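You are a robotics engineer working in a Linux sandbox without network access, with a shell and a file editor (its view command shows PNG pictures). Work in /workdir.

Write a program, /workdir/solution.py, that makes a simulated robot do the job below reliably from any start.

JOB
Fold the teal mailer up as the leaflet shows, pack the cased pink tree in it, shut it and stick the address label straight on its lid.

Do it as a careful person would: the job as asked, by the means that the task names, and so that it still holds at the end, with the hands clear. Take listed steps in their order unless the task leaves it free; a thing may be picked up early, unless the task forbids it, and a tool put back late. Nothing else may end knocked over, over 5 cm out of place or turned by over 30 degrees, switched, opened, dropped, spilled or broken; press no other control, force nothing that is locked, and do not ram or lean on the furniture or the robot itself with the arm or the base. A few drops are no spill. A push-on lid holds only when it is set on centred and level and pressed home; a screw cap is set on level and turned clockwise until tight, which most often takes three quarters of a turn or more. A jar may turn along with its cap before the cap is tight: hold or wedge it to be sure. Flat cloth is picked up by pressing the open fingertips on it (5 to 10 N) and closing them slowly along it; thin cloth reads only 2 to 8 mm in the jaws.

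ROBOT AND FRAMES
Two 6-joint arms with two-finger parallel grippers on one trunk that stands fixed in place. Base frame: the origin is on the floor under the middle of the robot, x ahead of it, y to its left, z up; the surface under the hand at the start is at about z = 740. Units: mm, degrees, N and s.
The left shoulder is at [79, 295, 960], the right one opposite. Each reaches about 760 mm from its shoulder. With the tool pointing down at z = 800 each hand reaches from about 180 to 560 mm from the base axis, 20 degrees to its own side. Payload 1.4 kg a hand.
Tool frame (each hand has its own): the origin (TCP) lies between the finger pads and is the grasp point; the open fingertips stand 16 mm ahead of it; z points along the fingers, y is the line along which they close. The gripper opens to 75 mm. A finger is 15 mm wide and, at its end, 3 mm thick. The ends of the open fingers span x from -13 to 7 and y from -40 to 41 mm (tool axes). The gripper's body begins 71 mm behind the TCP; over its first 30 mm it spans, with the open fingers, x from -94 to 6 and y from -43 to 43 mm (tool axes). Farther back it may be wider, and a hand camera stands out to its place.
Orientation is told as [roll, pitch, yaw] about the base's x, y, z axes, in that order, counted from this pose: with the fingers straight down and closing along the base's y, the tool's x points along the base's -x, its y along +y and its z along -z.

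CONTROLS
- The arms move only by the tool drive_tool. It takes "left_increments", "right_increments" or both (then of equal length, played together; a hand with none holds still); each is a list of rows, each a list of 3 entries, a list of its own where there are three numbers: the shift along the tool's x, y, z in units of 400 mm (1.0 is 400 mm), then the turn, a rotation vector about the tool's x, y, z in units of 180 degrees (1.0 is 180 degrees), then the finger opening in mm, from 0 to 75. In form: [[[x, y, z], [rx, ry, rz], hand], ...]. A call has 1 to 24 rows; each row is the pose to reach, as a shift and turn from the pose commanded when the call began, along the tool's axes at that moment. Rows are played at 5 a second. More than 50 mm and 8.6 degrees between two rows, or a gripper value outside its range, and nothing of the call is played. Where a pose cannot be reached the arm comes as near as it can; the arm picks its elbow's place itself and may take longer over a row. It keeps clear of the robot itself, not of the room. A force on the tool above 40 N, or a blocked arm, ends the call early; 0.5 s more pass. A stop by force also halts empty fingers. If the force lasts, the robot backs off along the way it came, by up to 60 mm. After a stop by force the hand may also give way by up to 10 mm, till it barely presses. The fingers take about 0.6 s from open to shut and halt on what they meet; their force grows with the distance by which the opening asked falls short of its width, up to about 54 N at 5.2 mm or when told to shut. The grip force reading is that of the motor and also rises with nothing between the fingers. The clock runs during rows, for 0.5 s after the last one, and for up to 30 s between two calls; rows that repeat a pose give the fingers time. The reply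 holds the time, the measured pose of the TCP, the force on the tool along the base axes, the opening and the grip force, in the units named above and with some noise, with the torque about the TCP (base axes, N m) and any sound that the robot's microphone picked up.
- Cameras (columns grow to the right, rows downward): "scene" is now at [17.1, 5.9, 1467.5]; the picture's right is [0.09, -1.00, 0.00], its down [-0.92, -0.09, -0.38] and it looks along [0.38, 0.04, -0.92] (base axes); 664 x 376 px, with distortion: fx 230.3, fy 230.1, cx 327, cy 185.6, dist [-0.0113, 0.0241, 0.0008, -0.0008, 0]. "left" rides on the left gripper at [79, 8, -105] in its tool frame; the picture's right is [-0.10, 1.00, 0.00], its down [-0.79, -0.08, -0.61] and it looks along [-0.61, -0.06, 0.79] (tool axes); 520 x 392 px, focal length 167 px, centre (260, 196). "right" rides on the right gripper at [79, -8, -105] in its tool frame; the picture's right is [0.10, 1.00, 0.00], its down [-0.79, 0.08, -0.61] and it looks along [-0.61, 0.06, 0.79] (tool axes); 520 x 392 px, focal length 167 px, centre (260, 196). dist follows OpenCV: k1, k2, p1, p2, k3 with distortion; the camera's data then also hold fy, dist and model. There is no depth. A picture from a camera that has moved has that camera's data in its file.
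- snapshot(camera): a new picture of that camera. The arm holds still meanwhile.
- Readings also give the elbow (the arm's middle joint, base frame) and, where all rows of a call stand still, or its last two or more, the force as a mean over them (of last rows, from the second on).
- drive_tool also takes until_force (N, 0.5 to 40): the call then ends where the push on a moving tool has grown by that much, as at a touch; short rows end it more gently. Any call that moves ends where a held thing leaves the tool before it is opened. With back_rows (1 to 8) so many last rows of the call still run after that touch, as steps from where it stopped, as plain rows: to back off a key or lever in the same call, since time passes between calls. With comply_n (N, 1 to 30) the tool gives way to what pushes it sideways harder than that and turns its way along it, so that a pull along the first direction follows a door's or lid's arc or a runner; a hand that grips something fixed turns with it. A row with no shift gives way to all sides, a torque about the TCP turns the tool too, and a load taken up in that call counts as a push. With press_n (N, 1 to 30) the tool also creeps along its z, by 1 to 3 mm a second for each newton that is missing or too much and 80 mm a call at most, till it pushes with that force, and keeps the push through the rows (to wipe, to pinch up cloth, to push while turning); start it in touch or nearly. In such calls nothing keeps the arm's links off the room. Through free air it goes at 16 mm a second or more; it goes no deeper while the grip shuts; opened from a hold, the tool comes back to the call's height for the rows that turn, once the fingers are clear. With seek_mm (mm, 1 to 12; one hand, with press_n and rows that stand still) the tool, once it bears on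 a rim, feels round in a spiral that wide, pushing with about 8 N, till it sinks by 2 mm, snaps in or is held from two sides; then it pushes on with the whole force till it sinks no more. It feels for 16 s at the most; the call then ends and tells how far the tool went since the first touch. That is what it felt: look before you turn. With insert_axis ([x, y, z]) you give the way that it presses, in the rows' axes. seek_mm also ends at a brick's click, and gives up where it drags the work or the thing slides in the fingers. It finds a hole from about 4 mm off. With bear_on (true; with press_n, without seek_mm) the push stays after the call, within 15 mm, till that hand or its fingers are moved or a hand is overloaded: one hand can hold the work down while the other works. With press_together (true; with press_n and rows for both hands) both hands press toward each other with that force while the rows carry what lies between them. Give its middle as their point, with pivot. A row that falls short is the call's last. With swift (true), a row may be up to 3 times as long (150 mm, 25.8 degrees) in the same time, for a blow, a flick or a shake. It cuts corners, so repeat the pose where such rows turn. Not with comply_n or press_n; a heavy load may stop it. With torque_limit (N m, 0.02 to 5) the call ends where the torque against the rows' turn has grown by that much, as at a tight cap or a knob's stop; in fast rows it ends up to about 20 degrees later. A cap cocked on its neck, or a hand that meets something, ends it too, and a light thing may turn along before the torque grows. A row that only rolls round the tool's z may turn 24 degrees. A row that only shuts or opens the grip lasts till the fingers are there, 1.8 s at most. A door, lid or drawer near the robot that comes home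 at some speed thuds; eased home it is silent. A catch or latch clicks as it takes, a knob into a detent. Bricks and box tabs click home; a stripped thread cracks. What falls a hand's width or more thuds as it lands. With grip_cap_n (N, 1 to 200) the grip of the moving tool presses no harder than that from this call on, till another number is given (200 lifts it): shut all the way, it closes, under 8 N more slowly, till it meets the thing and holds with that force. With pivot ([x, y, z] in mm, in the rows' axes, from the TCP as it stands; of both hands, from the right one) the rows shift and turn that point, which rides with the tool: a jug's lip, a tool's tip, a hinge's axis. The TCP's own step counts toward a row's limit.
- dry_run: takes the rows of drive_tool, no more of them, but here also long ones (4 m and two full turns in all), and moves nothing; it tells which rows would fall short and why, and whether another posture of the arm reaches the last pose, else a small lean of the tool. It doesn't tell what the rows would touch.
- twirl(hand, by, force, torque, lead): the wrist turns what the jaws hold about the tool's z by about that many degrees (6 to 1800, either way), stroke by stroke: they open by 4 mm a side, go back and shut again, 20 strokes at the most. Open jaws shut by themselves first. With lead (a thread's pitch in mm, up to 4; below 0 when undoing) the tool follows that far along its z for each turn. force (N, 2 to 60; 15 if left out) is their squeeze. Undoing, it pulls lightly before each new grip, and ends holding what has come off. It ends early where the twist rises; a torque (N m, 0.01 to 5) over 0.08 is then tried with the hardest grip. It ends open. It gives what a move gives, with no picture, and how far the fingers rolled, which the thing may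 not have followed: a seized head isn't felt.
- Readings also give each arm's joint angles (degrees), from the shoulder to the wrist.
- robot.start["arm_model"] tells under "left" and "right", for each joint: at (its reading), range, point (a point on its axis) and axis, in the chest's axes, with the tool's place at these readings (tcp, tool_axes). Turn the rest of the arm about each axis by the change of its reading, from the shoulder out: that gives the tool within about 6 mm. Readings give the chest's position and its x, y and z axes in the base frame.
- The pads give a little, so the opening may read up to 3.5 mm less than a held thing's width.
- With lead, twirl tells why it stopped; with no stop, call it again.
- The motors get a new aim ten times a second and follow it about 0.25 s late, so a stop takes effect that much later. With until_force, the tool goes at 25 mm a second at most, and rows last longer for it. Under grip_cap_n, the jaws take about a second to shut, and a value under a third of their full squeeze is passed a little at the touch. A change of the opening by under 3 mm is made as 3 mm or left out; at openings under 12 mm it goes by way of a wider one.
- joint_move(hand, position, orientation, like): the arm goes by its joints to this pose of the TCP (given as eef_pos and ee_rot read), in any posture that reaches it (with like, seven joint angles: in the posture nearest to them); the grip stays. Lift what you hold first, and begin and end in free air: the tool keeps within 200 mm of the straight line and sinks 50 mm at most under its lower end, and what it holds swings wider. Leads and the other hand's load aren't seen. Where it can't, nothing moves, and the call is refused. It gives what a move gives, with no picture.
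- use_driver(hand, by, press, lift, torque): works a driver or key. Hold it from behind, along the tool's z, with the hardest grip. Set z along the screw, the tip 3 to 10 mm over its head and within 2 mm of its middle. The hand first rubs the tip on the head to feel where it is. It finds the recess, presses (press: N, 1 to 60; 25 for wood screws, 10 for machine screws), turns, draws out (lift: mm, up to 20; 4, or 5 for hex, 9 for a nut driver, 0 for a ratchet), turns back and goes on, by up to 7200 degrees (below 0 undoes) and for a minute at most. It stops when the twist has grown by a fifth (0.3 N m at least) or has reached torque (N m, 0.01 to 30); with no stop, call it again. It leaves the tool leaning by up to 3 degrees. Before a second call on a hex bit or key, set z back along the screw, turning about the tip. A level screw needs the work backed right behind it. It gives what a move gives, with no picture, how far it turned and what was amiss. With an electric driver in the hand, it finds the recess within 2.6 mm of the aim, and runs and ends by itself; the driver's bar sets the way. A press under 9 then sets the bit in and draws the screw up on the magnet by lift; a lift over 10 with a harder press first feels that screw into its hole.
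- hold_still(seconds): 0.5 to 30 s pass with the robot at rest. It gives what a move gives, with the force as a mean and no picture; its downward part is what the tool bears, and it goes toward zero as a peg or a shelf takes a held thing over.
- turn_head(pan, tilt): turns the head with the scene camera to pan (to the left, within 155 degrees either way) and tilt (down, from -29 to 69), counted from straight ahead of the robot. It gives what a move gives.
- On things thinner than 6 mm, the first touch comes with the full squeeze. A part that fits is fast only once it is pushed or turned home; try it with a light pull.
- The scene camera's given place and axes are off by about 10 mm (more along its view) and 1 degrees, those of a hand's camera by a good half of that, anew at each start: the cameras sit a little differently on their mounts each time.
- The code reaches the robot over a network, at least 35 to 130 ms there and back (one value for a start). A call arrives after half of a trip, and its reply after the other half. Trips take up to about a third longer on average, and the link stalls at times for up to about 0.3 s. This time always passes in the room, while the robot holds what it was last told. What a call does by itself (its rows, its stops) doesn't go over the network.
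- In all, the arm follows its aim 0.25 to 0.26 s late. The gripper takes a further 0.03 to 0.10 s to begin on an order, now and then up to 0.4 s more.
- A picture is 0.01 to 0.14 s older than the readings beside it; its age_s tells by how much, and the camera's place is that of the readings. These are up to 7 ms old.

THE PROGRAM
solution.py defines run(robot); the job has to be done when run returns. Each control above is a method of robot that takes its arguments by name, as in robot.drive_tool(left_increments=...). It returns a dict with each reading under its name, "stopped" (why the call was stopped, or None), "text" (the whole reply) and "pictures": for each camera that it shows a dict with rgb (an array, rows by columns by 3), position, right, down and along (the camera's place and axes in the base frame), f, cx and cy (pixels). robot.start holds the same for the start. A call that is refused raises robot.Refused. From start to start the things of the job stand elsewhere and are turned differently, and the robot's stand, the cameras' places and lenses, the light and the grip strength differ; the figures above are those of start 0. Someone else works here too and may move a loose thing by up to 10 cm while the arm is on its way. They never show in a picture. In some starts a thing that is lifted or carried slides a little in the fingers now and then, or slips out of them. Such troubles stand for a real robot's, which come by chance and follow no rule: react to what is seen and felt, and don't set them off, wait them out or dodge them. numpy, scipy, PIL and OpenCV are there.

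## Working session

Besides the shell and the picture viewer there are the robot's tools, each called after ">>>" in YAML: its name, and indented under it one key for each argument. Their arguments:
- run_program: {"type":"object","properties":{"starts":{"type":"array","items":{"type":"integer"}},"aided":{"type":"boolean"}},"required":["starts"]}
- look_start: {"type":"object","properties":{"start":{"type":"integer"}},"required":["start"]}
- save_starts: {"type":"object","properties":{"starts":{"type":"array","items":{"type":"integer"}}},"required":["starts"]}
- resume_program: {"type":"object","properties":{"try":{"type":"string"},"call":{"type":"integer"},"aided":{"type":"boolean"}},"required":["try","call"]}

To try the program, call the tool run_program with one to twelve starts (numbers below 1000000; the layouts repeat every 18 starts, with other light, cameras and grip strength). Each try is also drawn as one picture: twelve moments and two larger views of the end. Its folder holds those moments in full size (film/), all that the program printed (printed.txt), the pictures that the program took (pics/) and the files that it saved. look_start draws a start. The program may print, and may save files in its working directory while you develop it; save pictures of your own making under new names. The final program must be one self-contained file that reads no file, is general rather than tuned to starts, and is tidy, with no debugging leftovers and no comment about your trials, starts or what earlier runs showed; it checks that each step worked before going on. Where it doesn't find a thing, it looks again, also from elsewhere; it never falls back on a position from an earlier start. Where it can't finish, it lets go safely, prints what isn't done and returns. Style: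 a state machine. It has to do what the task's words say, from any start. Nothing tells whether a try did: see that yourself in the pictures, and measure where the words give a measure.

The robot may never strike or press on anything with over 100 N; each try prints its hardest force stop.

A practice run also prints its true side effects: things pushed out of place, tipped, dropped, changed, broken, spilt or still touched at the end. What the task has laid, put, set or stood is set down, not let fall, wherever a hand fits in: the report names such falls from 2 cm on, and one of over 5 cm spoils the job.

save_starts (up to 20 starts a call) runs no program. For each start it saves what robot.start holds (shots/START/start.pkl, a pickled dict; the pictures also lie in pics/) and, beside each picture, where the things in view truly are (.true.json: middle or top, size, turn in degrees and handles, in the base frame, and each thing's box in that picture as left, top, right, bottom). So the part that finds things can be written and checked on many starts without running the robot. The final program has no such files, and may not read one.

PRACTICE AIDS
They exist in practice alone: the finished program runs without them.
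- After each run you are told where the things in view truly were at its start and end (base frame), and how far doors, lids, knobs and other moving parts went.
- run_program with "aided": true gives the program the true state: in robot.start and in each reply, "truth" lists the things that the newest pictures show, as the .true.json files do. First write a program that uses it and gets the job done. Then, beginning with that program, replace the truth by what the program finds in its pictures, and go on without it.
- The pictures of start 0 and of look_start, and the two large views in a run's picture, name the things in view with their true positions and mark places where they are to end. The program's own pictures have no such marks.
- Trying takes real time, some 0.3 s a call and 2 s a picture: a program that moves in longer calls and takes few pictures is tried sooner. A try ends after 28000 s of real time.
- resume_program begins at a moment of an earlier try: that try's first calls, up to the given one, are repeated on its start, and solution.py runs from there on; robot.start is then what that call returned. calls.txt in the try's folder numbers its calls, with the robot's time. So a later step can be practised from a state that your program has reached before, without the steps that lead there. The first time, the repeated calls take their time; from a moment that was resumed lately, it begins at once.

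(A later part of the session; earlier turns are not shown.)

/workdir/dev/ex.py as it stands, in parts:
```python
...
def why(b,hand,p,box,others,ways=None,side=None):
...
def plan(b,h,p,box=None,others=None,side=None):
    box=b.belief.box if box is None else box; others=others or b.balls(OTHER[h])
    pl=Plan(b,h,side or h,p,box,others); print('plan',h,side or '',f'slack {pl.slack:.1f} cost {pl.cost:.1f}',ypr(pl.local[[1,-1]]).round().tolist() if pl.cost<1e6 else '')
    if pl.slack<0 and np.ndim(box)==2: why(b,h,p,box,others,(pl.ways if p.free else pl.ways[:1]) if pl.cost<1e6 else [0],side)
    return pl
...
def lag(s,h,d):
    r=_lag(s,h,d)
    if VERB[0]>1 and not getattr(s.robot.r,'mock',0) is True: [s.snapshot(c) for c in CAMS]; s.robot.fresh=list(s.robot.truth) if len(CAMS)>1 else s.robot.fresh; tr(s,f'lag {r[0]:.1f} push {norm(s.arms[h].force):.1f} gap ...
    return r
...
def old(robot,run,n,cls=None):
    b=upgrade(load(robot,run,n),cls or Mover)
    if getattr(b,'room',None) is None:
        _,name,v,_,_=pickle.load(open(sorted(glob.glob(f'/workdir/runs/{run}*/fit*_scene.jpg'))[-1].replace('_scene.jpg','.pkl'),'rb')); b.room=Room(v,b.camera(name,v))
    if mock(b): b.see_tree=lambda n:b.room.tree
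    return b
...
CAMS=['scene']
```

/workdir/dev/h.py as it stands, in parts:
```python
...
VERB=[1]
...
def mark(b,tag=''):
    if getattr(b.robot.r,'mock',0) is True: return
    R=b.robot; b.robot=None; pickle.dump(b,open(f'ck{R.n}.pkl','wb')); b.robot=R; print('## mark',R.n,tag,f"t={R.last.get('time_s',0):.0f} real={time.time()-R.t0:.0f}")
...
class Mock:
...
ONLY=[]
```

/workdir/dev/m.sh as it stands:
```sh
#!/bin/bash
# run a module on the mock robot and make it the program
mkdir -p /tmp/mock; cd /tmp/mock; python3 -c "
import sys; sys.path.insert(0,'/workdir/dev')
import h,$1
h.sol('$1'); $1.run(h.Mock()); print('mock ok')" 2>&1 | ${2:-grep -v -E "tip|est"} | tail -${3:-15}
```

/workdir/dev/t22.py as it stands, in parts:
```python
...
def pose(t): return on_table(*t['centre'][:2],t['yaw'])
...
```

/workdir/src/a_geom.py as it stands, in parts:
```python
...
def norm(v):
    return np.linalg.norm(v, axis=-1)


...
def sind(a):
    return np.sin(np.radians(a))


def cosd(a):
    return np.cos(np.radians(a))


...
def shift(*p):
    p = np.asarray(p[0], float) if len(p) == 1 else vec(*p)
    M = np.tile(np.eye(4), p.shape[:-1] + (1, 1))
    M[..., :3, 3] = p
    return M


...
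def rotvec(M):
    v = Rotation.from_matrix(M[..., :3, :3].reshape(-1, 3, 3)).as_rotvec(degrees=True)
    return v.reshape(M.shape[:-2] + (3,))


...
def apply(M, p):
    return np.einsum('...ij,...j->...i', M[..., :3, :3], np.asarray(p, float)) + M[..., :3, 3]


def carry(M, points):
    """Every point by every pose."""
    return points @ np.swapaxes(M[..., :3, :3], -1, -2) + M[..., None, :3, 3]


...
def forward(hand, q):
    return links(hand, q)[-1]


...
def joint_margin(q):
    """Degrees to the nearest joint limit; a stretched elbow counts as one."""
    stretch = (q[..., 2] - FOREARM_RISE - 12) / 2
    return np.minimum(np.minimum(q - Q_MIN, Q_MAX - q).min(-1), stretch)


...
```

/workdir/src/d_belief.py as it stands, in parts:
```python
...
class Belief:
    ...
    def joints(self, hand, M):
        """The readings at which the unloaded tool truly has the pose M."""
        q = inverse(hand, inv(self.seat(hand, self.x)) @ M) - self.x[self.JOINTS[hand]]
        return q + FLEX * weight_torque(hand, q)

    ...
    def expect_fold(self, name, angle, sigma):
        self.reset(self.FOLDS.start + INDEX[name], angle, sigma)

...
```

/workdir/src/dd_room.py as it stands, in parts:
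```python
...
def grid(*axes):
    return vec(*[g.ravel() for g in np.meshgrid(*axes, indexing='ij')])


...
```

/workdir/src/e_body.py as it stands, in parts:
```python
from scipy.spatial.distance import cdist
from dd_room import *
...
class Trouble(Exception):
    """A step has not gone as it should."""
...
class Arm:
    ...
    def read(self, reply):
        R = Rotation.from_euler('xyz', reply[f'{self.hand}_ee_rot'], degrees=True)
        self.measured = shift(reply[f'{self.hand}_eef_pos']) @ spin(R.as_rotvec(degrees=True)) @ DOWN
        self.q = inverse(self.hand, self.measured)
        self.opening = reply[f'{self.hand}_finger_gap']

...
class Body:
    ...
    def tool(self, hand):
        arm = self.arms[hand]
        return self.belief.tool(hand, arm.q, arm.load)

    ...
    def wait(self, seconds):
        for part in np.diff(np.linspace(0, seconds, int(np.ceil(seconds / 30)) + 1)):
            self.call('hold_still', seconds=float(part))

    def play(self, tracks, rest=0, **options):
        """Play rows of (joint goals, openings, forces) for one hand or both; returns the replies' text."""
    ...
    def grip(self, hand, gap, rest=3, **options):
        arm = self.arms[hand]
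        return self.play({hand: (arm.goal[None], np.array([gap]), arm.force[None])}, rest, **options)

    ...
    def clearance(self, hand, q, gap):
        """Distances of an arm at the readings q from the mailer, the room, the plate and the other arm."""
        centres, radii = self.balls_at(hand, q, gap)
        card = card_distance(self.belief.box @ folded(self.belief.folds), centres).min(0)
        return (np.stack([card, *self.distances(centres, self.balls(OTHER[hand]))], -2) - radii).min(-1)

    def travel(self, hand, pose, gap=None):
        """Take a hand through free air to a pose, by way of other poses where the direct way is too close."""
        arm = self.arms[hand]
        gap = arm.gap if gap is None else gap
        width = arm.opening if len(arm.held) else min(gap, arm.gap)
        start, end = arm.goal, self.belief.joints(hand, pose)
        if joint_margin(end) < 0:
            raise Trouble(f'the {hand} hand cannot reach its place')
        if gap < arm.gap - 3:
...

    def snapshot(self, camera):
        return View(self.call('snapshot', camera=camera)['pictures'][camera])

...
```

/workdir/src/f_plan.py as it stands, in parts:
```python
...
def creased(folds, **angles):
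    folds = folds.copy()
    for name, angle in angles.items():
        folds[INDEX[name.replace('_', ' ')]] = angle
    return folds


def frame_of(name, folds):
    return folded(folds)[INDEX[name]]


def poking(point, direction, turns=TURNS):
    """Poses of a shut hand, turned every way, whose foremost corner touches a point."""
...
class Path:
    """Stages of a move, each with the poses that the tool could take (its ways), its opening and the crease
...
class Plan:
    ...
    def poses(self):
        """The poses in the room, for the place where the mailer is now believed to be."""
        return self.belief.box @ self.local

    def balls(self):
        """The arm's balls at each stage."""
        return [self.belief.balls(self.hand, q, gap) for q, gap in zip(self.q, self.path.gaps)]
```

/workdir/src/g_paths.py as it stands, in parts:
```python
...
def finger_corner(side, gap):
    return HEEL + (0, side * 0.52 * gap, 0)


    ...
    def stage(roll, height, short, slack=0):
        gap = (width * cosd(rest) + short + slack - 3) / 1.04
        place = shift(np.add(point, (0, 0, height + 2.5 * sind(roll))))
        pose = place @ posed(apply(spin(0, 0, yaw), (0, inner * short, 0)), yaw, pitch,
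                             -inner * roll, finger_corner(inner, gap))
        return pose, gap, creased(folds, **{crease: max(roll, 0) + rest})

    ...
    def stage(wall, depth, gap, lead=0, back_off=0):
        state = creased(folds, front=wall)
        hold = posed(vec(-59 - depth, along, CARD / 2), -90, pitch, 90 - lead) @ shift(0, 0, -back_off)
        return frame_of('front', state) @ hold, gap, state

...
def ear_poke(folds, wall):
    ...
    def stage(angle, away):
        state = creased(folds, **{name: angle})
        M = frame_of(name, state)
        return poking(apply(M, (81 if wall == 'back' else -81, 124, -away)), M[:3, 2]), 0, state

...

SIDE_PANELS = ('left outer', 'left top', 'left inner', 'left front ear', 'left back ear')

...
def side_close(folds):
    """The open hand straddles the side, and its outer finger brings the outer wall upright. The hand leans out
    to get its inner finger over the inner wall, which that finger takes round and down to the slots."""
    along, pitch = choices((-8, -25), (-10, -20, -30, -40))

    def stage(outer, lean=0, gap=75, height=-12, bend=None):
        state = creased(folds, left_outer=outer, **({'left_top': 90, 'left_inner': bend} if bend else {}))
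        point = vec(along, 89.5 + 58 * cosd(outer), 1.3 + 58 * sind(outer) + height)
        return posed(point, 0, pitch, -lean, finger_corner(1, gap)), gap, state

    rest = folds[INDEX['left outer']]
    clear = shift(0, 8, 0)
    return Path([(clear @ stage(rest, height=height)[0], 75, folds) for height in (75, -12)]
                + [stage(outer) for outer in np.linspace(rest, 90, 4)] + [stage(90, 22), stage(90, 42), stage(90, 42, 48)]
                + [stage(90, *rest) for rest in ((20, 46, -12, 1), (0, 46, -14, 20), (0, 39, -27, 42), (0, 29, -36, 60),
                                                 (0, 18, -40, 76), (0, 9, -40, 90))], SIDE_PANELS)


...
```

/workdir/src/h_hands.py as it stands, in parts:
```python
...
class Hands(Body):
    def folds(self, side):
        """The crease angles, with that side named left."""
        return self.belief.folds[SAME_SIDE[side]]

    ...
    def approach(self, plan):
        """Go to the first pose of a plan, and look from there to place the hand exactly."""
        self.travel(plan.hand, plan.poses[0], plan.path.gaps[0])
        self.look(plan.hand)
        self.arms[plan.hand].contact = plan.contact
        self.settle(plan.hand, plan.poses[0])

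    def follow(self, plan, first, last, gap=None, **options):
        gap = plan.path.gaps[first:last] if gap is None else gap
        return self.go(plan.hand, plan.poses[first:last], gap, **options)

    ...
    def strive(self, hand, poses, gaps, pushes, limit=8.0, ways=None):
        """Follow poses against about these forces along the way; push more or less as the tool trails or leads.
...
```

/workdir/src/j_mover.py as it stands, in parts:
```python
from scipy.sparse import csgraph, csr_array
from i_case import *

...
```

>>> resume_program:
  try: "052_start8"
  call: 485
  aided: true

```text
start 8: the program ran to its end; ended at 913 s after 86 calls; force stops 0; side effects: post box right side is still touched; picture: runs/058_start8/film.png
truly, at the start (base frame, mm): teal mailer middle [401.0, 14.0, 741.0], turned -96.0 degrees; cased pink tree middle [578.0, 191.0, 760.0], turned 142.0 degrees; teal mailer inside top [405.0, 14.0, 743.0], turned -96.0 degrees; address label middle [566.0, -280.0, 815.0], turned -73.0 degrees; orange carnelian tree middle [371.0, 485.0, 772.0], turned -90.0 degrees; yellow citrine tree middle [406.0, 425.0, 772.0], turned -90.0 degrees; purple amethyst tree middle [451.0, 485.0, 772.0], turned -90.0 degrees; blue sodalite tree middle [486.0, 425.0, 772.0], turned -90.0 degrees; stepped side middle [483.0, 551.0, 850.0], turned -90.0 degrees; stepped side middle [483.0, 599.0, 850.0], turned -90.0 degrees; slotted block middle [484.0, 575.0, 750.0], turned -90.0 degrees; green aventurine tree middle [536.0, 485.0, 772.0], turned -90.0 degrees; new roller middle [531.0, -750.0, 766.0], turned -90.0 degrees; roller cradle middle [531.0, -745.0, 752.0], turned -90.0 degrees; red garnet tree middle [571.0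, 425.0, 772.0], turned -90.0 degrees; teal mailer left inner wall middle [421.0, 195.0, 741.0], turned to 0.0 degrees (shut 90.0, open 0.0)
truly, at the end (base frame, mm): teal mailer middle [381.0, 19.0, 741.0], turned -89.0 degrees; cased pink tree middle [641.0, 347.0, 760.0], turned 179.0 degrees; teal mailer inside top [385.0, 19.0, 743.0], turned -89.0 degrees; address label middle [566.0, -280.0, 815.0], turned -73.0 degrees; teal mailer right wall top middle [383.0, -131.0, 741.0], turned to 0.4 degrees (shut 90.0, open 0.0); teal mailer right outer wall middle [382.0, -99.0, 741.0], turned to -0.0 degrees (shut 90.0, open 0.0); teal mailer right inner wall middle [383.0, -161.0, 751.0], turned to 18.2 degrees (shut 90.0, open 0.0); teal mailer right back ear middle [426.0, -72.0, 776.0], turned to 75.7 degrees (shut 90.0, open 0.0); teal mailer right front ear middle [338.0, -71.0, 776.0], turned to 81.4 degrees (shut 90.0, open 0.0); teal mailer left inner wall middle [378.0, 167.0, 791.0], turned to 12.9 degrees (shut 90.0, open 0.0); teal mailer left lid wing middle [474.0, 119.0, 853.0], turned to 0.5 degrees (shut 90.0, open 0.0); teal mailer left back ear middle [423.0, 111.0, 776.0], turned to 76.7 degrees (shut 90.0, open 0.0); teal mailer left front ear middle [336.0, 107.0, 776.0], turned to 82.5 degrees (shut 90.0, open 0.0); teal mailer left wall top middle [378.0, 165.0, 759.0], turned to 59.0 degrees (shut 90.0, open 0.0); teal mailer left outer wall middle [379.0, 136.0, 749.0], turned to 14.2 degrees (shut 90.0, open 0.0); teal mailer right lid wing middle [477.0, -78.0, 853.0], turned to 0.0 degrees (shut 90.0, open 0.0)
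truly, parts that move: teal mailer left inner wall turns from 90 (shut) to 0 (open) degrees: 0 at the start, -1.5 to 23.8 on the way, 12.9 at the end; teal mailer left lid wing turns from 90 (shut) to 0 (open) degrees: 0.5 at the start, 0.5 to 0.5 on the way, 0.5 at the end; teal mailer left wall top turns from 90 (shut) to 0 (open) degrees: 1 at the start, 1 to 101 on the way, 59 at the end; teal mailer front wall turns from 90 (shut) to 0 (open) degrees: 73.1 at the start, 71 to 73.1 on the way, 71 at the end; teal mailer right front ear turns from 90 (shut) to 0 (open) degrees: 81.5 at the start, 81.4 to 81.5 on the way, 81.4 at the end; teal mailer left front ear turns from 90 (shut) to 0 (open) degrees: 82.6 at the start, 82.5 to 82.6 on the way, 82.5 at the end; teal mailer right outer wall turns from 90 (shut) to 0 (open) degrees: 0 at the start, 0 to 6.3 on the way, -0 at the end; teal mailer right back ear turns from 90 (shut) to 0 (open) degrees: 75.7 at the start, 75.7 to 75.7 on the way, 75.7 at the end
t  slack 31.3 cost 0.0 [[-90.0, -10.0, 18.0], [-90.0, -10.0, 18.0]]
plan right  slack 31.3 cost 0.0 [[90.0, -10.0, -18.0], [90.0, -10.0, -18.0]]
503  | front 71 back 72 Lfear 83 Lbear 77 Louter 0 Ltop 1 Linner 21 0
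## mark 503 steered t=833 real=34
plan left  slack 0.6 cost 0.6 [[0.0, -20.0, -58.0], [-0.0, -20.0, 12.0]]
[  0.  146.4   4.6]
holder right 4.4 0.5 [   4.7 -132.1    7.3] [ 45. -40.  30.] 7.2s
523 lag -0.6 push 0.0 gap 15.6 tip [  3.3 165.4  11.2] | front 71 back 72 Lfear 83 Lbear 77 Louter 2 Ltop 1 Linner 22 0
530 lag -0.1 push 0.0 gap 9.0 tip [  6.9 146.3   8.5] | front 71 back 72 Lfear 83 Lbear 77 Louter 4 Ltop 2 Linner 24 1
535 lag 6.9 push 0.0 gap 3.2 tip [  6.9 147.1  12.5] | front 71 back 72 Lfear 82 Lbear 77 Louter 11 Ltop 22 Linner -0 0
## mark 535 clamped t=880 real=106
538 lag 12.9 push 2.0 gap 3.6 tip [  7.  144.7  19.3] | front 71 back 72 Lfear 82 Lbear 77 Louter 19 Ltop 35 Linner -2 0
541 lag 1.4 push 2.0 gap 2.2 tip [  6.4 150.7   7.2] | front 71 back 72 Lfear 82 Lbear 77 Louter 2 Ltop 68 Linner 5 0
544 lag 0.3 push 2.0 gap 2.2 tip [  6.8 149.7   5.2] | front 71 back 72 Lfear 82 Lbear 77 Louter -0 Ltop 90 Linner 5 0
548 lag 7.4 push 2.0 gap 2.2 tip [  6.9 148.4  11.1] | front 71 back 72 Lfear 82 Lbear 77 Louter 6 Ltop 101 Linner 8 0
551 lag 0.6 push 0.0 gap 2.2 tip [  6.4 150.1   7.4] | front 71 back 72 Lfear 82 Lbear 77 Louter 2 Ltop 89 Linner 5 0
554 lag -2.0 push 0.0 gap 2.2 tip [  6.1 149.3  16.8] | front 71 back 72 Lfear 82 Lbear 77 Louter 9 Ltop 78 Linner 5 1
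557 lag -0.5 push 0.0 gap 2.2 tip [  5.6 146.5  32.2] | front 71 back 72 Lfear 82 Lbear 77 Louter 13 Ltop 81 Linner 5 3
560 lag 2.7 push 0.0 gap 2.2 tip [  5.5 142.5  47.3] | front 71 back 72 Lfear 82 Lbear 77 Louter 17 Ltop 88 Linner 5 6
563 lag 7.4 push 0.0 gap 2.2 tip [  5.1 132.9  60.8] | front 71 back 72 Lfear 82 Lbear 77 Louter 35 Ltop 87 Linner 4 6
566 lag -0.1 push 0.0 gap 2.2 tip [  4.9 143.7  36. ] | front 71 back 72 Lfear 82 Lbear 77 Louter 26 Ltop 73 Linner 4 1
570 lag -1.3 push 0.0 gap 24.2 tip [  6.1 123.2 103.3] | front 71 back 72 Lfear 82 Lbear 77 Louter 14 Ltop 59 Linner 13 0
   fit 571 left 0.82 206
571  | front 71 back 72 Lfear 82 Lbear 77 Louter 14 Ltop 59 Linner 13 0
[ 1.7 71.9 73.9  1.9  1.2 93.3 78.2 16.  61.7  9.3 -1.4 90.1 74.1 -0.5 -1.3 17.  -0. ]
## mark 571 creased t=913 real=194
plan left  slack -99.0 cost 1000000.0 
  way 0 1:link-tuck-13 2:link-tuck-13 3:link-tuck-7 4:link-tuck-0 11:link-tuck-4 12:link-tuck-6 13:link-tuck-8 14:link-tuck-8
```

```bash
cd /workdir; cat > /tmp/a.py <<'E'
import sys; sys.path.insert(0,'/workdir/dev')
from ex import *
b=old(Mock(),'058',571); B=b.belief; h='left'
p=side_close(b.folds(h)); why(b,h,p,B.box,b.balls('right'))
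E
python3 /tmp/a.py
```

```text
  way 0 1:link-tuck-13 2:link-tuck-13 3:link-tuck-7 4:link-tuck-0 11:link-tuck-4 12:link-tuck-6 13:link-tuck-8 14:link-tuck-8
  way 1 1:body-Linner-7 2:body-Linner-4 3:body-Linner-2
  way 2 1:body-Linner-12 2:body-Linner-8 3:body-Linner-7
  way 3 1:body-Linner-16 2:body-Linner-10 3:body-Linner-13 4:body-Linner-1
  way 4 1:body-Linner-5 2:body-Linner-2 3:body-Linner-0
  way 5 1:body-Linner-7 2:body-Linner-4 3:body-Linner-2
  way 6 1:body-Linner-12 2:body-Linner-8 3:body-Linner-7
  way 7 1:body-Linner-3 2:fing-front-2
```

```bash
cd /workdir; python3 - <<'E'
s=open('src/g_paths.py').read()
s=s.replace("for height in (75, -12)]","for height in (80, -7)]").replace("[stage(outer) for outer in np.linspace(rest, 90, 4)]","[stage(rest + t * (90 - rest), height=-7 - 5 * t) for t in np.linspace(0, 1, 5)]").replace("(0, 9, -40, 90))], SIDE_PANELS)","(0, 9, -40, 90))], SIDE_PANELS, snug=4)")
open('src/g_paths.py','w').write(s)
E
cat > dev/x9.py <<'E'
from ex import *
def run(robot):
    b=old(robot,'058',571); VERB[0]=0; B=b.belief; CAMS[:]=['scene','right']; ONLY[:]='front back Lfear Lbear Louter Ltop Linner'.split(); h='left'; o='right'; D=np.array([0,0,-1.])
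    pl=plan(b,h,side_close(b.folds(h))); gaps=pl.path.gaps; inw=-B.box[:3,1]
    b.approach(pl); b.follow(pl,1,3,pace=10); VERB[0]=2
    a=pl.path.folds[:,INDEX['left outer']]; T=sind(a)[:,None]*inw-cosd(a)[:,None]*D
    b.arms[h].contact=finger_corner(1,75)
    b.strive(h,pl.poses[3:7],75,1.5,4,T[3:7]); mark(b,'upright'); b.grip(h,75,rest=0,grip_cap_n=25)
    for i in range(7,len(gaps)):
        b.follow(pl,i,i+1,force=1.2*inw+(i>9)*1.2*D,pace=8,turn=4,rest=2); b.lag(h,D)
    mark(b,'closed')
    b.grip(h,0,rest=8); b.lag(h,D); b.wait(5); b.lag(h,D)
    mark(b,'end')
E
dev/m.sh x9 "grep -v est" 12
```

```text
plan left  slack 2.2 cost 0.2 [[-0.0, -20.0, 0.0], [-0.0, -20.0, 0.0]]
mock ok
```

>>> resume_program:
  try: "058_start8"
  call: 571
  aided: true

```text
start 8: the program ran to its end; ended at 955 s after 53 calls; force stops 0; side effects: post box right side is still touched; post box left side is still touched; post box left inner is still touched; picture: runs/059_start8/film.png
truly, at the start (base frame, mm): teal mailer middle [401.0, 14.0, 741.0], turned -96.0 degrees; cased pink tree middle [578.0, 191.0, 760.0], turned 142.0 degrees; teal mailer inside top [405.0, 14.0, 743.0], turned -96.0 degrees; address label middle [566.0, -280.0, 815.0], turned -73.0 degrees; orange carnelian tree middle [371.0, 485.0, 772.0], turned -90.0 degrees; yellow citrine tree middle [406.0, 425.0, 772.0], turned -90.0 degrees; purple amethyst tree middle [451.0, 485.0, 772.0], turned -90.0 degrees; blue sodalite tree middle [486.0, 425.0, 772.0], turned -90.0 degrees; stepped side middle [483.0, 551.0, 850.0], turned -90.0 degrees; stepped side middle [483.0, 599.0, 850.0], turned -90.0 degrees; slotted block middle [484.0, 575.0, 750.0], turned -90.0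 degrees; green aventurine tree middle [536.0, 485.0, 772.0], turned -90.0 degrees; new roller middle [531.0, -750.0, 766.0], turned -90.0 degrees; roller cradle middle [531.0, -745.0, 752.0], turned -90.0 degrees; red garnet tree middle [571.0, 425.0, 772.0], turned -90.0 degrees; teal mailer left inner wall middle [421.0, 195.0, 741.0], turned to 0.0 degrees (shut 90.0, open 0.0)
truly, at the end (base frame, mm): teal mailer middle [381.0, 19.0, 741.0], turned -89.0 degrees; cased pink tree middle [641.0, 347.0, 760.0], turned 179.0 degrees; teal mailer inside top [385.0, 19.0, 743.0], turned -89.0 degrees; address label middle [566.0, -280.0, 815.0], turned -73.0 degrees; teal mailer left wall top middle [379.0, 105.0, 803.0], turned to 28.3 degrees (shut 90.0, open 0.0); teal mailer right wall top middle [383.0, -131.0, 741.0], turned to 0.4 degrees (shut 90.0, open 0.0); teal mailer left inner wall middle [380.0, 85.0, 784.0], turned to 109.6 degrees (shut 90.0, open 0.0); teal mailer right outer wall middle [382.0, -99.0, 741.0], turned to -0.0 degrees (shut 90.0, open 0.0); teal mailer left outer wall middle [379.0, 107.0, 771.0], turned to 90.2 degrees (shut 90.0, open 0.0); teal mailer right inner wall middle [383.0, -161.0, 751.0], turned to 18.2 degrees (shut 90.0, open 0.0); teal mailer left front ear middle [339.0, 103.0, 775.0], turned to 91.2 degrees (shut 90.0, open 0.0); teal mailer left back ear middle [420.0, 104.0, 775.0], turned to 91.2 degrees (shut 90.0, open 0.0); teal mailer right back ear middle [424.0, -72.0, 775.0], turned to 75.6 degrees (shut 90.0, open 0.0); teal mailer right front ear middle [341.0, -71.0, 775.0], turned to 81.3 degrees (shut 90.0, open 0.0); teal mailer front wall middle [314.0, 18.0, 769.0], turned to 75.4 degrees (shut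 90.0, open 0.0); teal mailer left lid wing middle [467.0, 119.0, 855.0], turned to 0.5 degrees (shut 90.0, open 0.0)
truly, parts that move: teal mailer left inner wall turns from 90 (shut) to 0 (open) degrees: 0 at the start, -1.5 to 109.6 on the way, 109.6 at the end; teal mailer left lid wing turns from 90 (shut) to 0 (open) degrees: 0.5 at the start, 0.5 to 0.5 on the way, 0.5 at the end; teal mailer left wall top turns from 90 (shut) to 0 (open) degrees: 1 at the start, 1 to 101 on the way, 28.3 at the end; teal mailer front wall turns from 90 (shut) to 0 (open) degrees: 73.1 at the start, 71 to 75.4 on the way, 75.4 at the end; teal mailer right front ear turns from 90 (shut) to 0 (open) degrees: 81.5 at the start, 81.3 to 81.5 on the way, 81.3 at the end; teal mailer left front ear turns from 90 (shut) to 0 (open) degrees: 82.6 at the start, 82.5 to 106.8 on the way, 91.2 at the end; teal mailer right outer wall turns from 90 (shut) to 0 (open) degrees: 0 at the start, 0 to 6.3 on the way, -0 at the end; teal mailer right back ear turns from 90 (shut) to 0 (open) degrees: 75.7 at the start, 75.6 to 75.7 on the way, 75.6 at the end
plan left  slack 2.2 cost 0.2 [[-0.0, -20.0, 0.0], [-0.0, -20.0, 0.0]]
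581 lag 1.2 push 1.5 gap 75.0 tip [ -2.  102.8  28.8] | front 71 back 72 Lfear 82 Lbear 77 Louter 23 Ltop 60 Linner 13 3
584 lag 7.0 push 1.7 gap 75.0 tip [-2.5 95.  39.9] | front 71 back 72 Lfear 82 Lbear 77 Louter 34 Ltop 60 Linner 13 3
587 lag 1.5 push 2.7 gap 75.0 tip [-2.  71.5 49.8] | front 71 back 72 Lfear 82 Lbear 81 Louter 67 Ltop 60 Linner 13 0
590 lag -1.6 push 2.9 gap 75.0 tip [-0.6 48.9 52.7] | front 71 back 71 Lfear 99 Lbear 99 Louter 90 Ltop 56 Linner 13 0
## mark 590 upright t=928 real=26
594 lag -0.5 push 1.2 gap 75.0 tip [-0.1 56.4 63. ] | front 71 back 71 Lfear 89 Lbear 88 Louter 85 Ltop 55 Linner 13 0
597 lag -0.7 push 1.2 gap 75.0 tip [ 0.  63.7 73.8] | front 71 back 71 Lfear 88 Lbear 88 Louter 85 Ltop 55 Linner 13 0
600 lag 0.1 push 1.2 gap 48.2 tip [-0.3 73.5 65.7] | front 71 back 71 Lfear 91 Lbear 91 Louter 86 Ltop 59 Linner 14 1
603 lag 2.6 push 1.7 gap 45.2 tip [-0.8 66.4 60.5] | front 71 back 71 Lfear 98 Lbear 98 Louter 90 Ltop 55 Linner 34 0
606 lag 9.3 push 1.7 gap 45.2 tip [ 1.2 59.5 57.8] | front 73 back 73 Lfear 107 Lbear 107 Louter 95 Ltop 47 Linner 51 0
609 lag 16.7 push 1.7 gap 39.2 tip [ 2.6 64.  51.9] | front 72 back 72 Lfear 101 Lbear 101 Louter 94 Ltop 38 Linner 75 0
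612 lag 23.7 push 1.7 gap 31.6 tip [ 3.6 69.6 49.8] | front 72 back 72 Lfear 96 Lbear 96 Louter 92 Ltop 29 Linner 94 0
615 lag 27.1 push 1.7 gap 28.4 tip [ 3.7 71.8 49.8] | front 72 back 72 Lfear 94 Lbear 94 Louter 92 Ltop 24 Linner 103 0
618 lag 26.9 push 1.7 gap 26.2 tip [ 4.1 73.5 50.2] | front 73 back 73 Lfear 93 Lbear 93 Louter 91 Ltop 23 Linner 106 0
## mark 618 closed t=946 real=68
621 lag 26.7 push 1.7 gap 24.6 tip [ 4.2 74.6 50. ] | front 74 back 73 Lfear 92 Lbear 92 Louter 91 Ltop 24 Linner 108 0
624 lag 26.8 push 1.7 gap 21.6 tip [ 3.8 76.2 49.7] | front 75 back 73 Lfear 91 Lbear 91 Louter 90 Ltop 28 Linner 110 0
## mark 624 end t=955 real=86
```

```bash
cd /workdir; python3 - <<'E'
s=open('src/g_paths.py').read()
s=s.replace('''SIDE_PANELS =''','''def wall_poke(folds, wall):
    """A fingertip pushes the front or back wall upright."""
    def stage(angle, away):
        state = creased(folds, **{wall: angle})
        M = frame_of(wall, state)
        return poking(apply(M, (102 if wall == 'back' else -102, 70, -away)), M[:3, 2]), 0, state

    rest = folds[INDEX[wall]]
    return Path([stage(rest, 16), stage(rest, 0), stage(92, 0)])


SIDE_PANELS =''').replace("(81 if wall == 'back' else -81, 124, -away)","(73 if wall == 'back' else -73, 124, -away)")
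open('src/g_paths.py','w').write(s)
E
cat > dev/x9.py <<'E'
from ex import *
def run(robot):
    b=old(robot,'058',571); VERB[0]=0; B=b.belief; CAMS[:]=['scene','right']; ONLY[:]='front back Lfear Lbear Louter Ltop Linner'.split(); h='left'; o='right'; D=np.array([0,0,-1.])
    for w in ('front','back'):
        pl=plan(b,h,wall_poke(b.folds(h),w)); b.approach(pl); VERB[0]=2
        b.strive(h,pl.poses[1:],0,[0,2],4); b.wait(20); b.go(h,pl.poses[0]); b.lag(h,D); VERB[0]=0; B.expect_fold(w,81,3)
    mark(b,'nudged')
    pl=plan(b,h,side_close(b.folds(h))); gaps=pl.path.gaps; inw=-B.box[:3,1]
    b.approach(pl); b.follow(pl,1,3,pace=10); VERB[0]=2
    a=pl.path.folds[:,INDEX['left outer']]; T=sind(a)[:,None]*inw-cosd(a)[:,None]*D
    b.arms[h].contact=finger_corner(1,75)
    b.strive(h,pl.poses[3:7],75,1.8,4,T[3:7]); b.grip(h,75,rest=0,grip_cap_n=25)
    b.follow(pl,7,10,force=1.5*inw,pace=8,turn=4,rest=2); b.lag(h,D); mark(b,'over')
    extra=0
    for i,f in zip(range(10,len(gaps)),(1,2,2,1.5,1,1)):
        for k in range(4):
            b.follow(pl,i,i+1,gap=gaps[i-1] if k==0 and i>11 else gaps[i],force=.8*inw+(f+extra)*D,pace=8,turn=4,rest=2); lag,miss=b.lag(h,D); extra=np.clip(extra+.8*miss,-f,8)
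            if lag<3 and (k or i<=11): break
    mark(b,'closed')
    b.grip(h,0,rest=8); b.lag(h,D); b.wait(5); b.lag(h,D)
    mark(b,'end')
E
dev/m.sh x9 "grep -v est" 12
```

```text
                 ~~~~~~^^^^^^^^^^
  File "/workdir/dev/x9.py", line 5, in run
    pl=plan(b,h,wall_poke(b.folds(h),w)); b.approach(pl); VERB[0]=2
                                          ~~~~~~~~~~^^^^
  File "/workdir/src/h_hands.py", line 32, in approach
    self.travel(plan.hand, plan.poses[0], plan.path.gaps[0])
    ~~~~~~~~~~~^^^^^^^^^^^^^^^^^^^^^^^^^^^^^^^^^^^^^^^^^^^^^
  File "/workdir/src/e_body.py", line 243, in travel
    raise Trouble(f'no free way for the {hand} hand')
e_body.Trouble: no free way for the left hand
plan left  slack 1.2 cost 2.4 [[-120.0, 10.0, 20.0], [-120.0, 10.0, 20.0]]
plan left  slack 1.6 cost 3.7 [[30.0, 40.0, -50.0], [30.0, 40.0, -50.0]]
```

```bash
cd /workdir; sed -i "s/B.expect_fold(w,81,3)/B.expect_fold(w,81,3); b.withdraw(h,40); b.park(h)/" dev/x9.py; dev/m.sh x9 "grep -v est" 12
```

```text
  File "/workdir/src/h_hands.py", line 45, in withdraw
    self.go(hand, self.aim(hand) @ shift(0, 0, -distance))
    ~~~~~~~^^^^^^^^^^^^^^^^^^^^^^^^^^^^^^^^^^^^^^^^^^^^^^^
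  File "/workdir/src/e_body.py", line 175, in go
    return self.move({hand: Stroke(poses, gap, force, at)}, **options)
           ~~~~~~~~~^^^^^^^^^^^^^^^^^^^^^^^^^^^^^^^^^^^^^^^^^^^^^^^^^^
  File "/workdir/src/e_body.py", line 169, in move
    raise Trouble(f'the {hand} hand cannot follow its path')
e_body.Trouble: the left hand cannot follow its path
plan left  slack 1.2 cost 2.4 [[-120.0, 10.0, 20.0], [-120.0, 10.0, 20.0]]
  MOCK limit left 42.3 plate 0.2 [ 63.3  18.5 132.7  17.5 110.6 -58.6]
plan left  slack 1.6 cost 3.7 [[30.0, 40.0, -50.0], [30.0, 40.0, -50.0]]
```

```bash
cd /workdir; python3 - <<'E'
s=open('src/e_body.py').read()
a=s.index('    def travel(self'); b=s.index('    def snapshot')
s=s[:a]+'''    def free_way(self, hand, start, end, gap):
        """Joint angles that lead through free air from one posture to another, by a road map whose roads are
        checked as they are needed. Near its ends the way may be about as tight as they are."""
        ends = np.array([start, end])
        tight, tools = np.minimum(self.clearance(hand, ends, gap), 25), self.belief.tool(hand, ends)
        marks = np.array([TIP, WRIST_CENTRE])

        def lack(q):
            away = norm(carry(self.belief.tool(hand, q), marks)[:, None] - carry(tools, marks)).mean(-1)
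            needed = np.minimum((tight + away[..., None] / 8).min(1) - 3, 22)
            return np.maximum((needed - self.clearance(hand, q, gap)).max(1), -joint_margin(q))

        def road(a, b):
            return np.linspace(a, b, int(abs(b - a).max() / 1.5) + 2)[1:]

        height, lean = grid((15, 40, 90, 150, 220), (0, 0.5, 1)).T[..., None]
        above = shift(0, 0, (1 - lean) * height) @ tools @ shift(0, 0, -lean * height)
        nodes = np.vstack([ends, self.belief.joints(hand, above).reshape(-1, 6)])
        for allowed in (0, 0, 0, 3, 6, 12):
            nodes = nodes[(lack(nodes) <= allowed) | (np.arange(len(nodes)) < 2)]
            lengths, checked = cdist(*2 * [nodes * (1, 1, 1, 0.6, 0.6, 0.4)]) ** 1.2 + 8, set()
            for _ in range(60):
                before, chain = csgraph.dijkstra(lengths, indices=1, return_predecessors=True)[1], [0]
                while chain[-1] not in (1, -9999):
                    chain.append(before[chain[-1]])
                if chain[-1] != 1:
                    break
                for a, b in zip(chain, chain[1:]):
                    if (a, b) not in checked and lack(road(nodes[a], nodes[b])).max() > allowed:
                        lengths[a, b] = lengths[b, a] = 0
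                        break
                    checked.add((a, b))
                else:
                    return np.vstack([road(nodes[a], nodes[b]) for a, b in zip(chain, chain[1:])])
            first, second = nodes[self.random.integers(len(nodes), size=(2, 90))]
            seeds = np.vstack([np.repeat(ends, 25, 0), first + self.random.random((90, 1)) * (second - first)])
            steps = self.random.normal((0, -0.4, -0.4, 0, 0, 0), 1, seeds.shape) * self.random.uniform(2, 20, (140, 1))
            nodes = np.vstack([nodes, seeds + steps])
        raise Trouble(f'no free way for the {hand} hand')

    def travel(self, hand, pose, gap=None):
        """Take a hand through free air to a pose."""
        arm = self.arms[hand]
        gap = arm.gap if gap is None else gap
        start, end = arm.goal, self.belief.joints(hand, pose)
        if joint_margin(end) < 0:
            raise Trouble(f'the {hand} hand cannot reach its place')
        if gap < arm.gap - 3:
            self.grip(hand, gap, rest=2)
        q = self.free_way(hand, start, end, arm.opening if len(arm.held) else arm.gap)
        tools = forward(hand, np.vstack([start, q]))
        effort = np.cumsum(np.maximum(norm(np.diff(tools[:, :3, 3], axis=0)) / 36,
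                                      norm(rotvec(inv(tools[:-1]) @ tools[1:])) / 8))
        marks = np.linspace(0, effort[-1], int(effort[-1]) + 2)[1:]
        q = vec(*[np.interp(marks, np.r_[0, effort], column) for column in np.vstack([start, q]).T])
        self.play({hand: (q, np.full(len(q), arm.gap), np.zeros((len(q), 3)))}, rest=1)
        if gap != arm.gap:
            self.grip(hand, gap, rest=2)

'''+s[b:]
s=s.replace("from scipy.spatial.distance import cdist","from scipy.sparse import csgraph, csr_array\nfrom scipy.spatial.distance import cdist")
open('src/e_body.py','w').write(s)
s=open('src/j_mover.py').read().replace("from scipy.sparse import csgraph, csr_array\n","")
open('src/j_mover.py','w').write(s)
E
sed -i "s/; b.withdraw(h,40); b.park(h)//" dev/x9.py; time dev/m.sh x9 "grep -v est" 12
```

```text
    pl=plan(b,h,wall_poke(b.folds(h),w)); b.approach(pl); VERB[0]=2
                                          ~~~~~~~~~~^^^^
  File "/workdir/src/h_hands.py", line 32, in approach
    self.travel(plan.hand, plan.poses[0], plan.path.gaps[0])
    ~~~~~~~~~~~^^^^^^^^^^^^^^^^^^^^^^^^^^^^^^^^^^^^^^^^^^^^^
  File "/workdir/src/e_body.py", line 254, in travel
    q = self.free_way(hand, start, end, arm.opening if len(arm.held) else arm.gap)
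  File "/workdir/src/e_body.py", line 243, in free_way
    raise Trouble(f'no free way for the {hand} hand')
e_body.Trouble: no free way for the left hand
plan left  slack 1.2 cost 2.4 [[-120.0, 10.0, 20.0], [-120.0, 10.0, 20.0]]
plan left  slack 1.6 cost 3.7 [[30.0, 40.0, -50.0], [30.0, 40.0, -50.0]]
real	0m14.469s
user	0m13.228s
sys	0m0.289s
```

```bash
cd /workdir; cat > /tmp/a.py <<'E'
import sys; sys.path.insert(0,'/workdir/dev')
from ex import *
b=old(Mock(),'058',571); B=b.belief; h='left'
P=[plan(b,h,wall_poke(b.folds(h),w)) for w in ('front','back')]
for p in P: print(p.q[0],b.clearance(h,p.q[0],0),joint_margin(p.q[0]))
t=time.time(); b.clearance(h,np.repeat(P[0].q[:1],60,0),0); print(time.time()-t)
for q in np.linspace(P[1].q[0],P[1].q[0]+(-10,-20,-10,0,0,0),6): print(b.clearance(h,q,0),joint_margin(q))
E
python3 /tmp/a.py
```

```text
plan left  slack 1.2 cost 2.4 [[-120.0, 10.0, 20.0], [-120.0, 10.0, 20.0]]
plan left  slack 1.6 cost 3.7 [[30.0, 40.0, -50.0], [30.0, 40.0, -50.0]]
[ 62.3  21.4 133.   14.3 110.3 -59.6] [ 15.6  33.7  10.7 154.7] 42.02605106371351
[ 7.6 81.9 39.9 74.9 32.1  7. ] [ 16.    7.6  67.4 205. ] 7.0821036144803475
0.020950794219970703
[ 16.    7.6  67.4 205. ] 7.0821036144803475
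[ 31.1  50.8  70.9 228.6] 6.0821036144803475
[ 41.   85.6  74.3 247.4] 5.0821036144803475
[ 54.1 100.8  77.6 269.4] 4.0821036144803475
[ 77.2 149.   80.8 295.7] 3.0821036144803475
[ 97.1 185.1  84.  325.1] 2.0821036144803475
```

```bash
cd /workdir; ls; wc -l src/*.py dev/*.py; cat dev/m.sh
```

```text
dev
pics
runs
shots
solution.py
src
start0
w
   204 src/a_geom.py
   100 src/b_mailer.py
   254 src/c_sight.py
   103 src/d_belief.py
   168 src/dd_room.py
   312 src/e_body.py
   163 src/f_plan.py
   181 src/g_paths.py
   183 src/h_hands.py
    67 src/i_case.py
   111 src/j_mover.py
     7 dev/crop.py
   104 dev/ex.py
    36 dev/exp_calib.py
   104 dev/h.py
    59 dev/kin.py
    88 dev/lib0.py
   109 dev/model.py
    15 dev/mont.py
   118 dev/see.py
    21 dev/t1.py
    18 dev/t10.py
    17 dev/t11.py
    14 dev/t12.py
    17 dev/t13.py
    15 dev/t14.py
    25 dev/t15.py
     9 dev/t16.py
    28 dev/t17.py
    12 dev/t18.py
    27 dev/t19.py
    20 dev/t2.py
    18 dev/t20.py
    19 dev/t21.py
    17 dev/t22.py
     8 dev/t23.py
    10 dev/t24.py
     8 dev/t25.py
     8 dev/t26.py
     9 dev/t3.py
    30 dev/t4.py
    11 dev/t5.py
    22 dev/t6.py
    42 dev/t7.py
    20 dev/t8.py
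    34 dev/t9.py
    16 dev/top.py
    34 dev/vis0.py
    22 dev/x1.py
     6 dev/x10.py
    26 dev/x2.py
    17 dev/x3.py
    11 dev/x4.py
    12 dev/x5.py
    34 dev/x6.py
    16 dev/x7.py
    12 dev/x8.py
    21 dev/x9.py
  3192 total
#!/bin/bash
# run a module on the mock robot and make it the program
mkdir -p /tmp/mock; cd /tmp/mock; python3 -c "
import sys; sys.path.insert(0,'/workdir/dev')
import h,$1
h.sol('$1'); $1.run(h.Mock()); print('mock ok')" 2>&1 | ${2:-grep -v -E "tip|est"} | tail -${3:-15}
```

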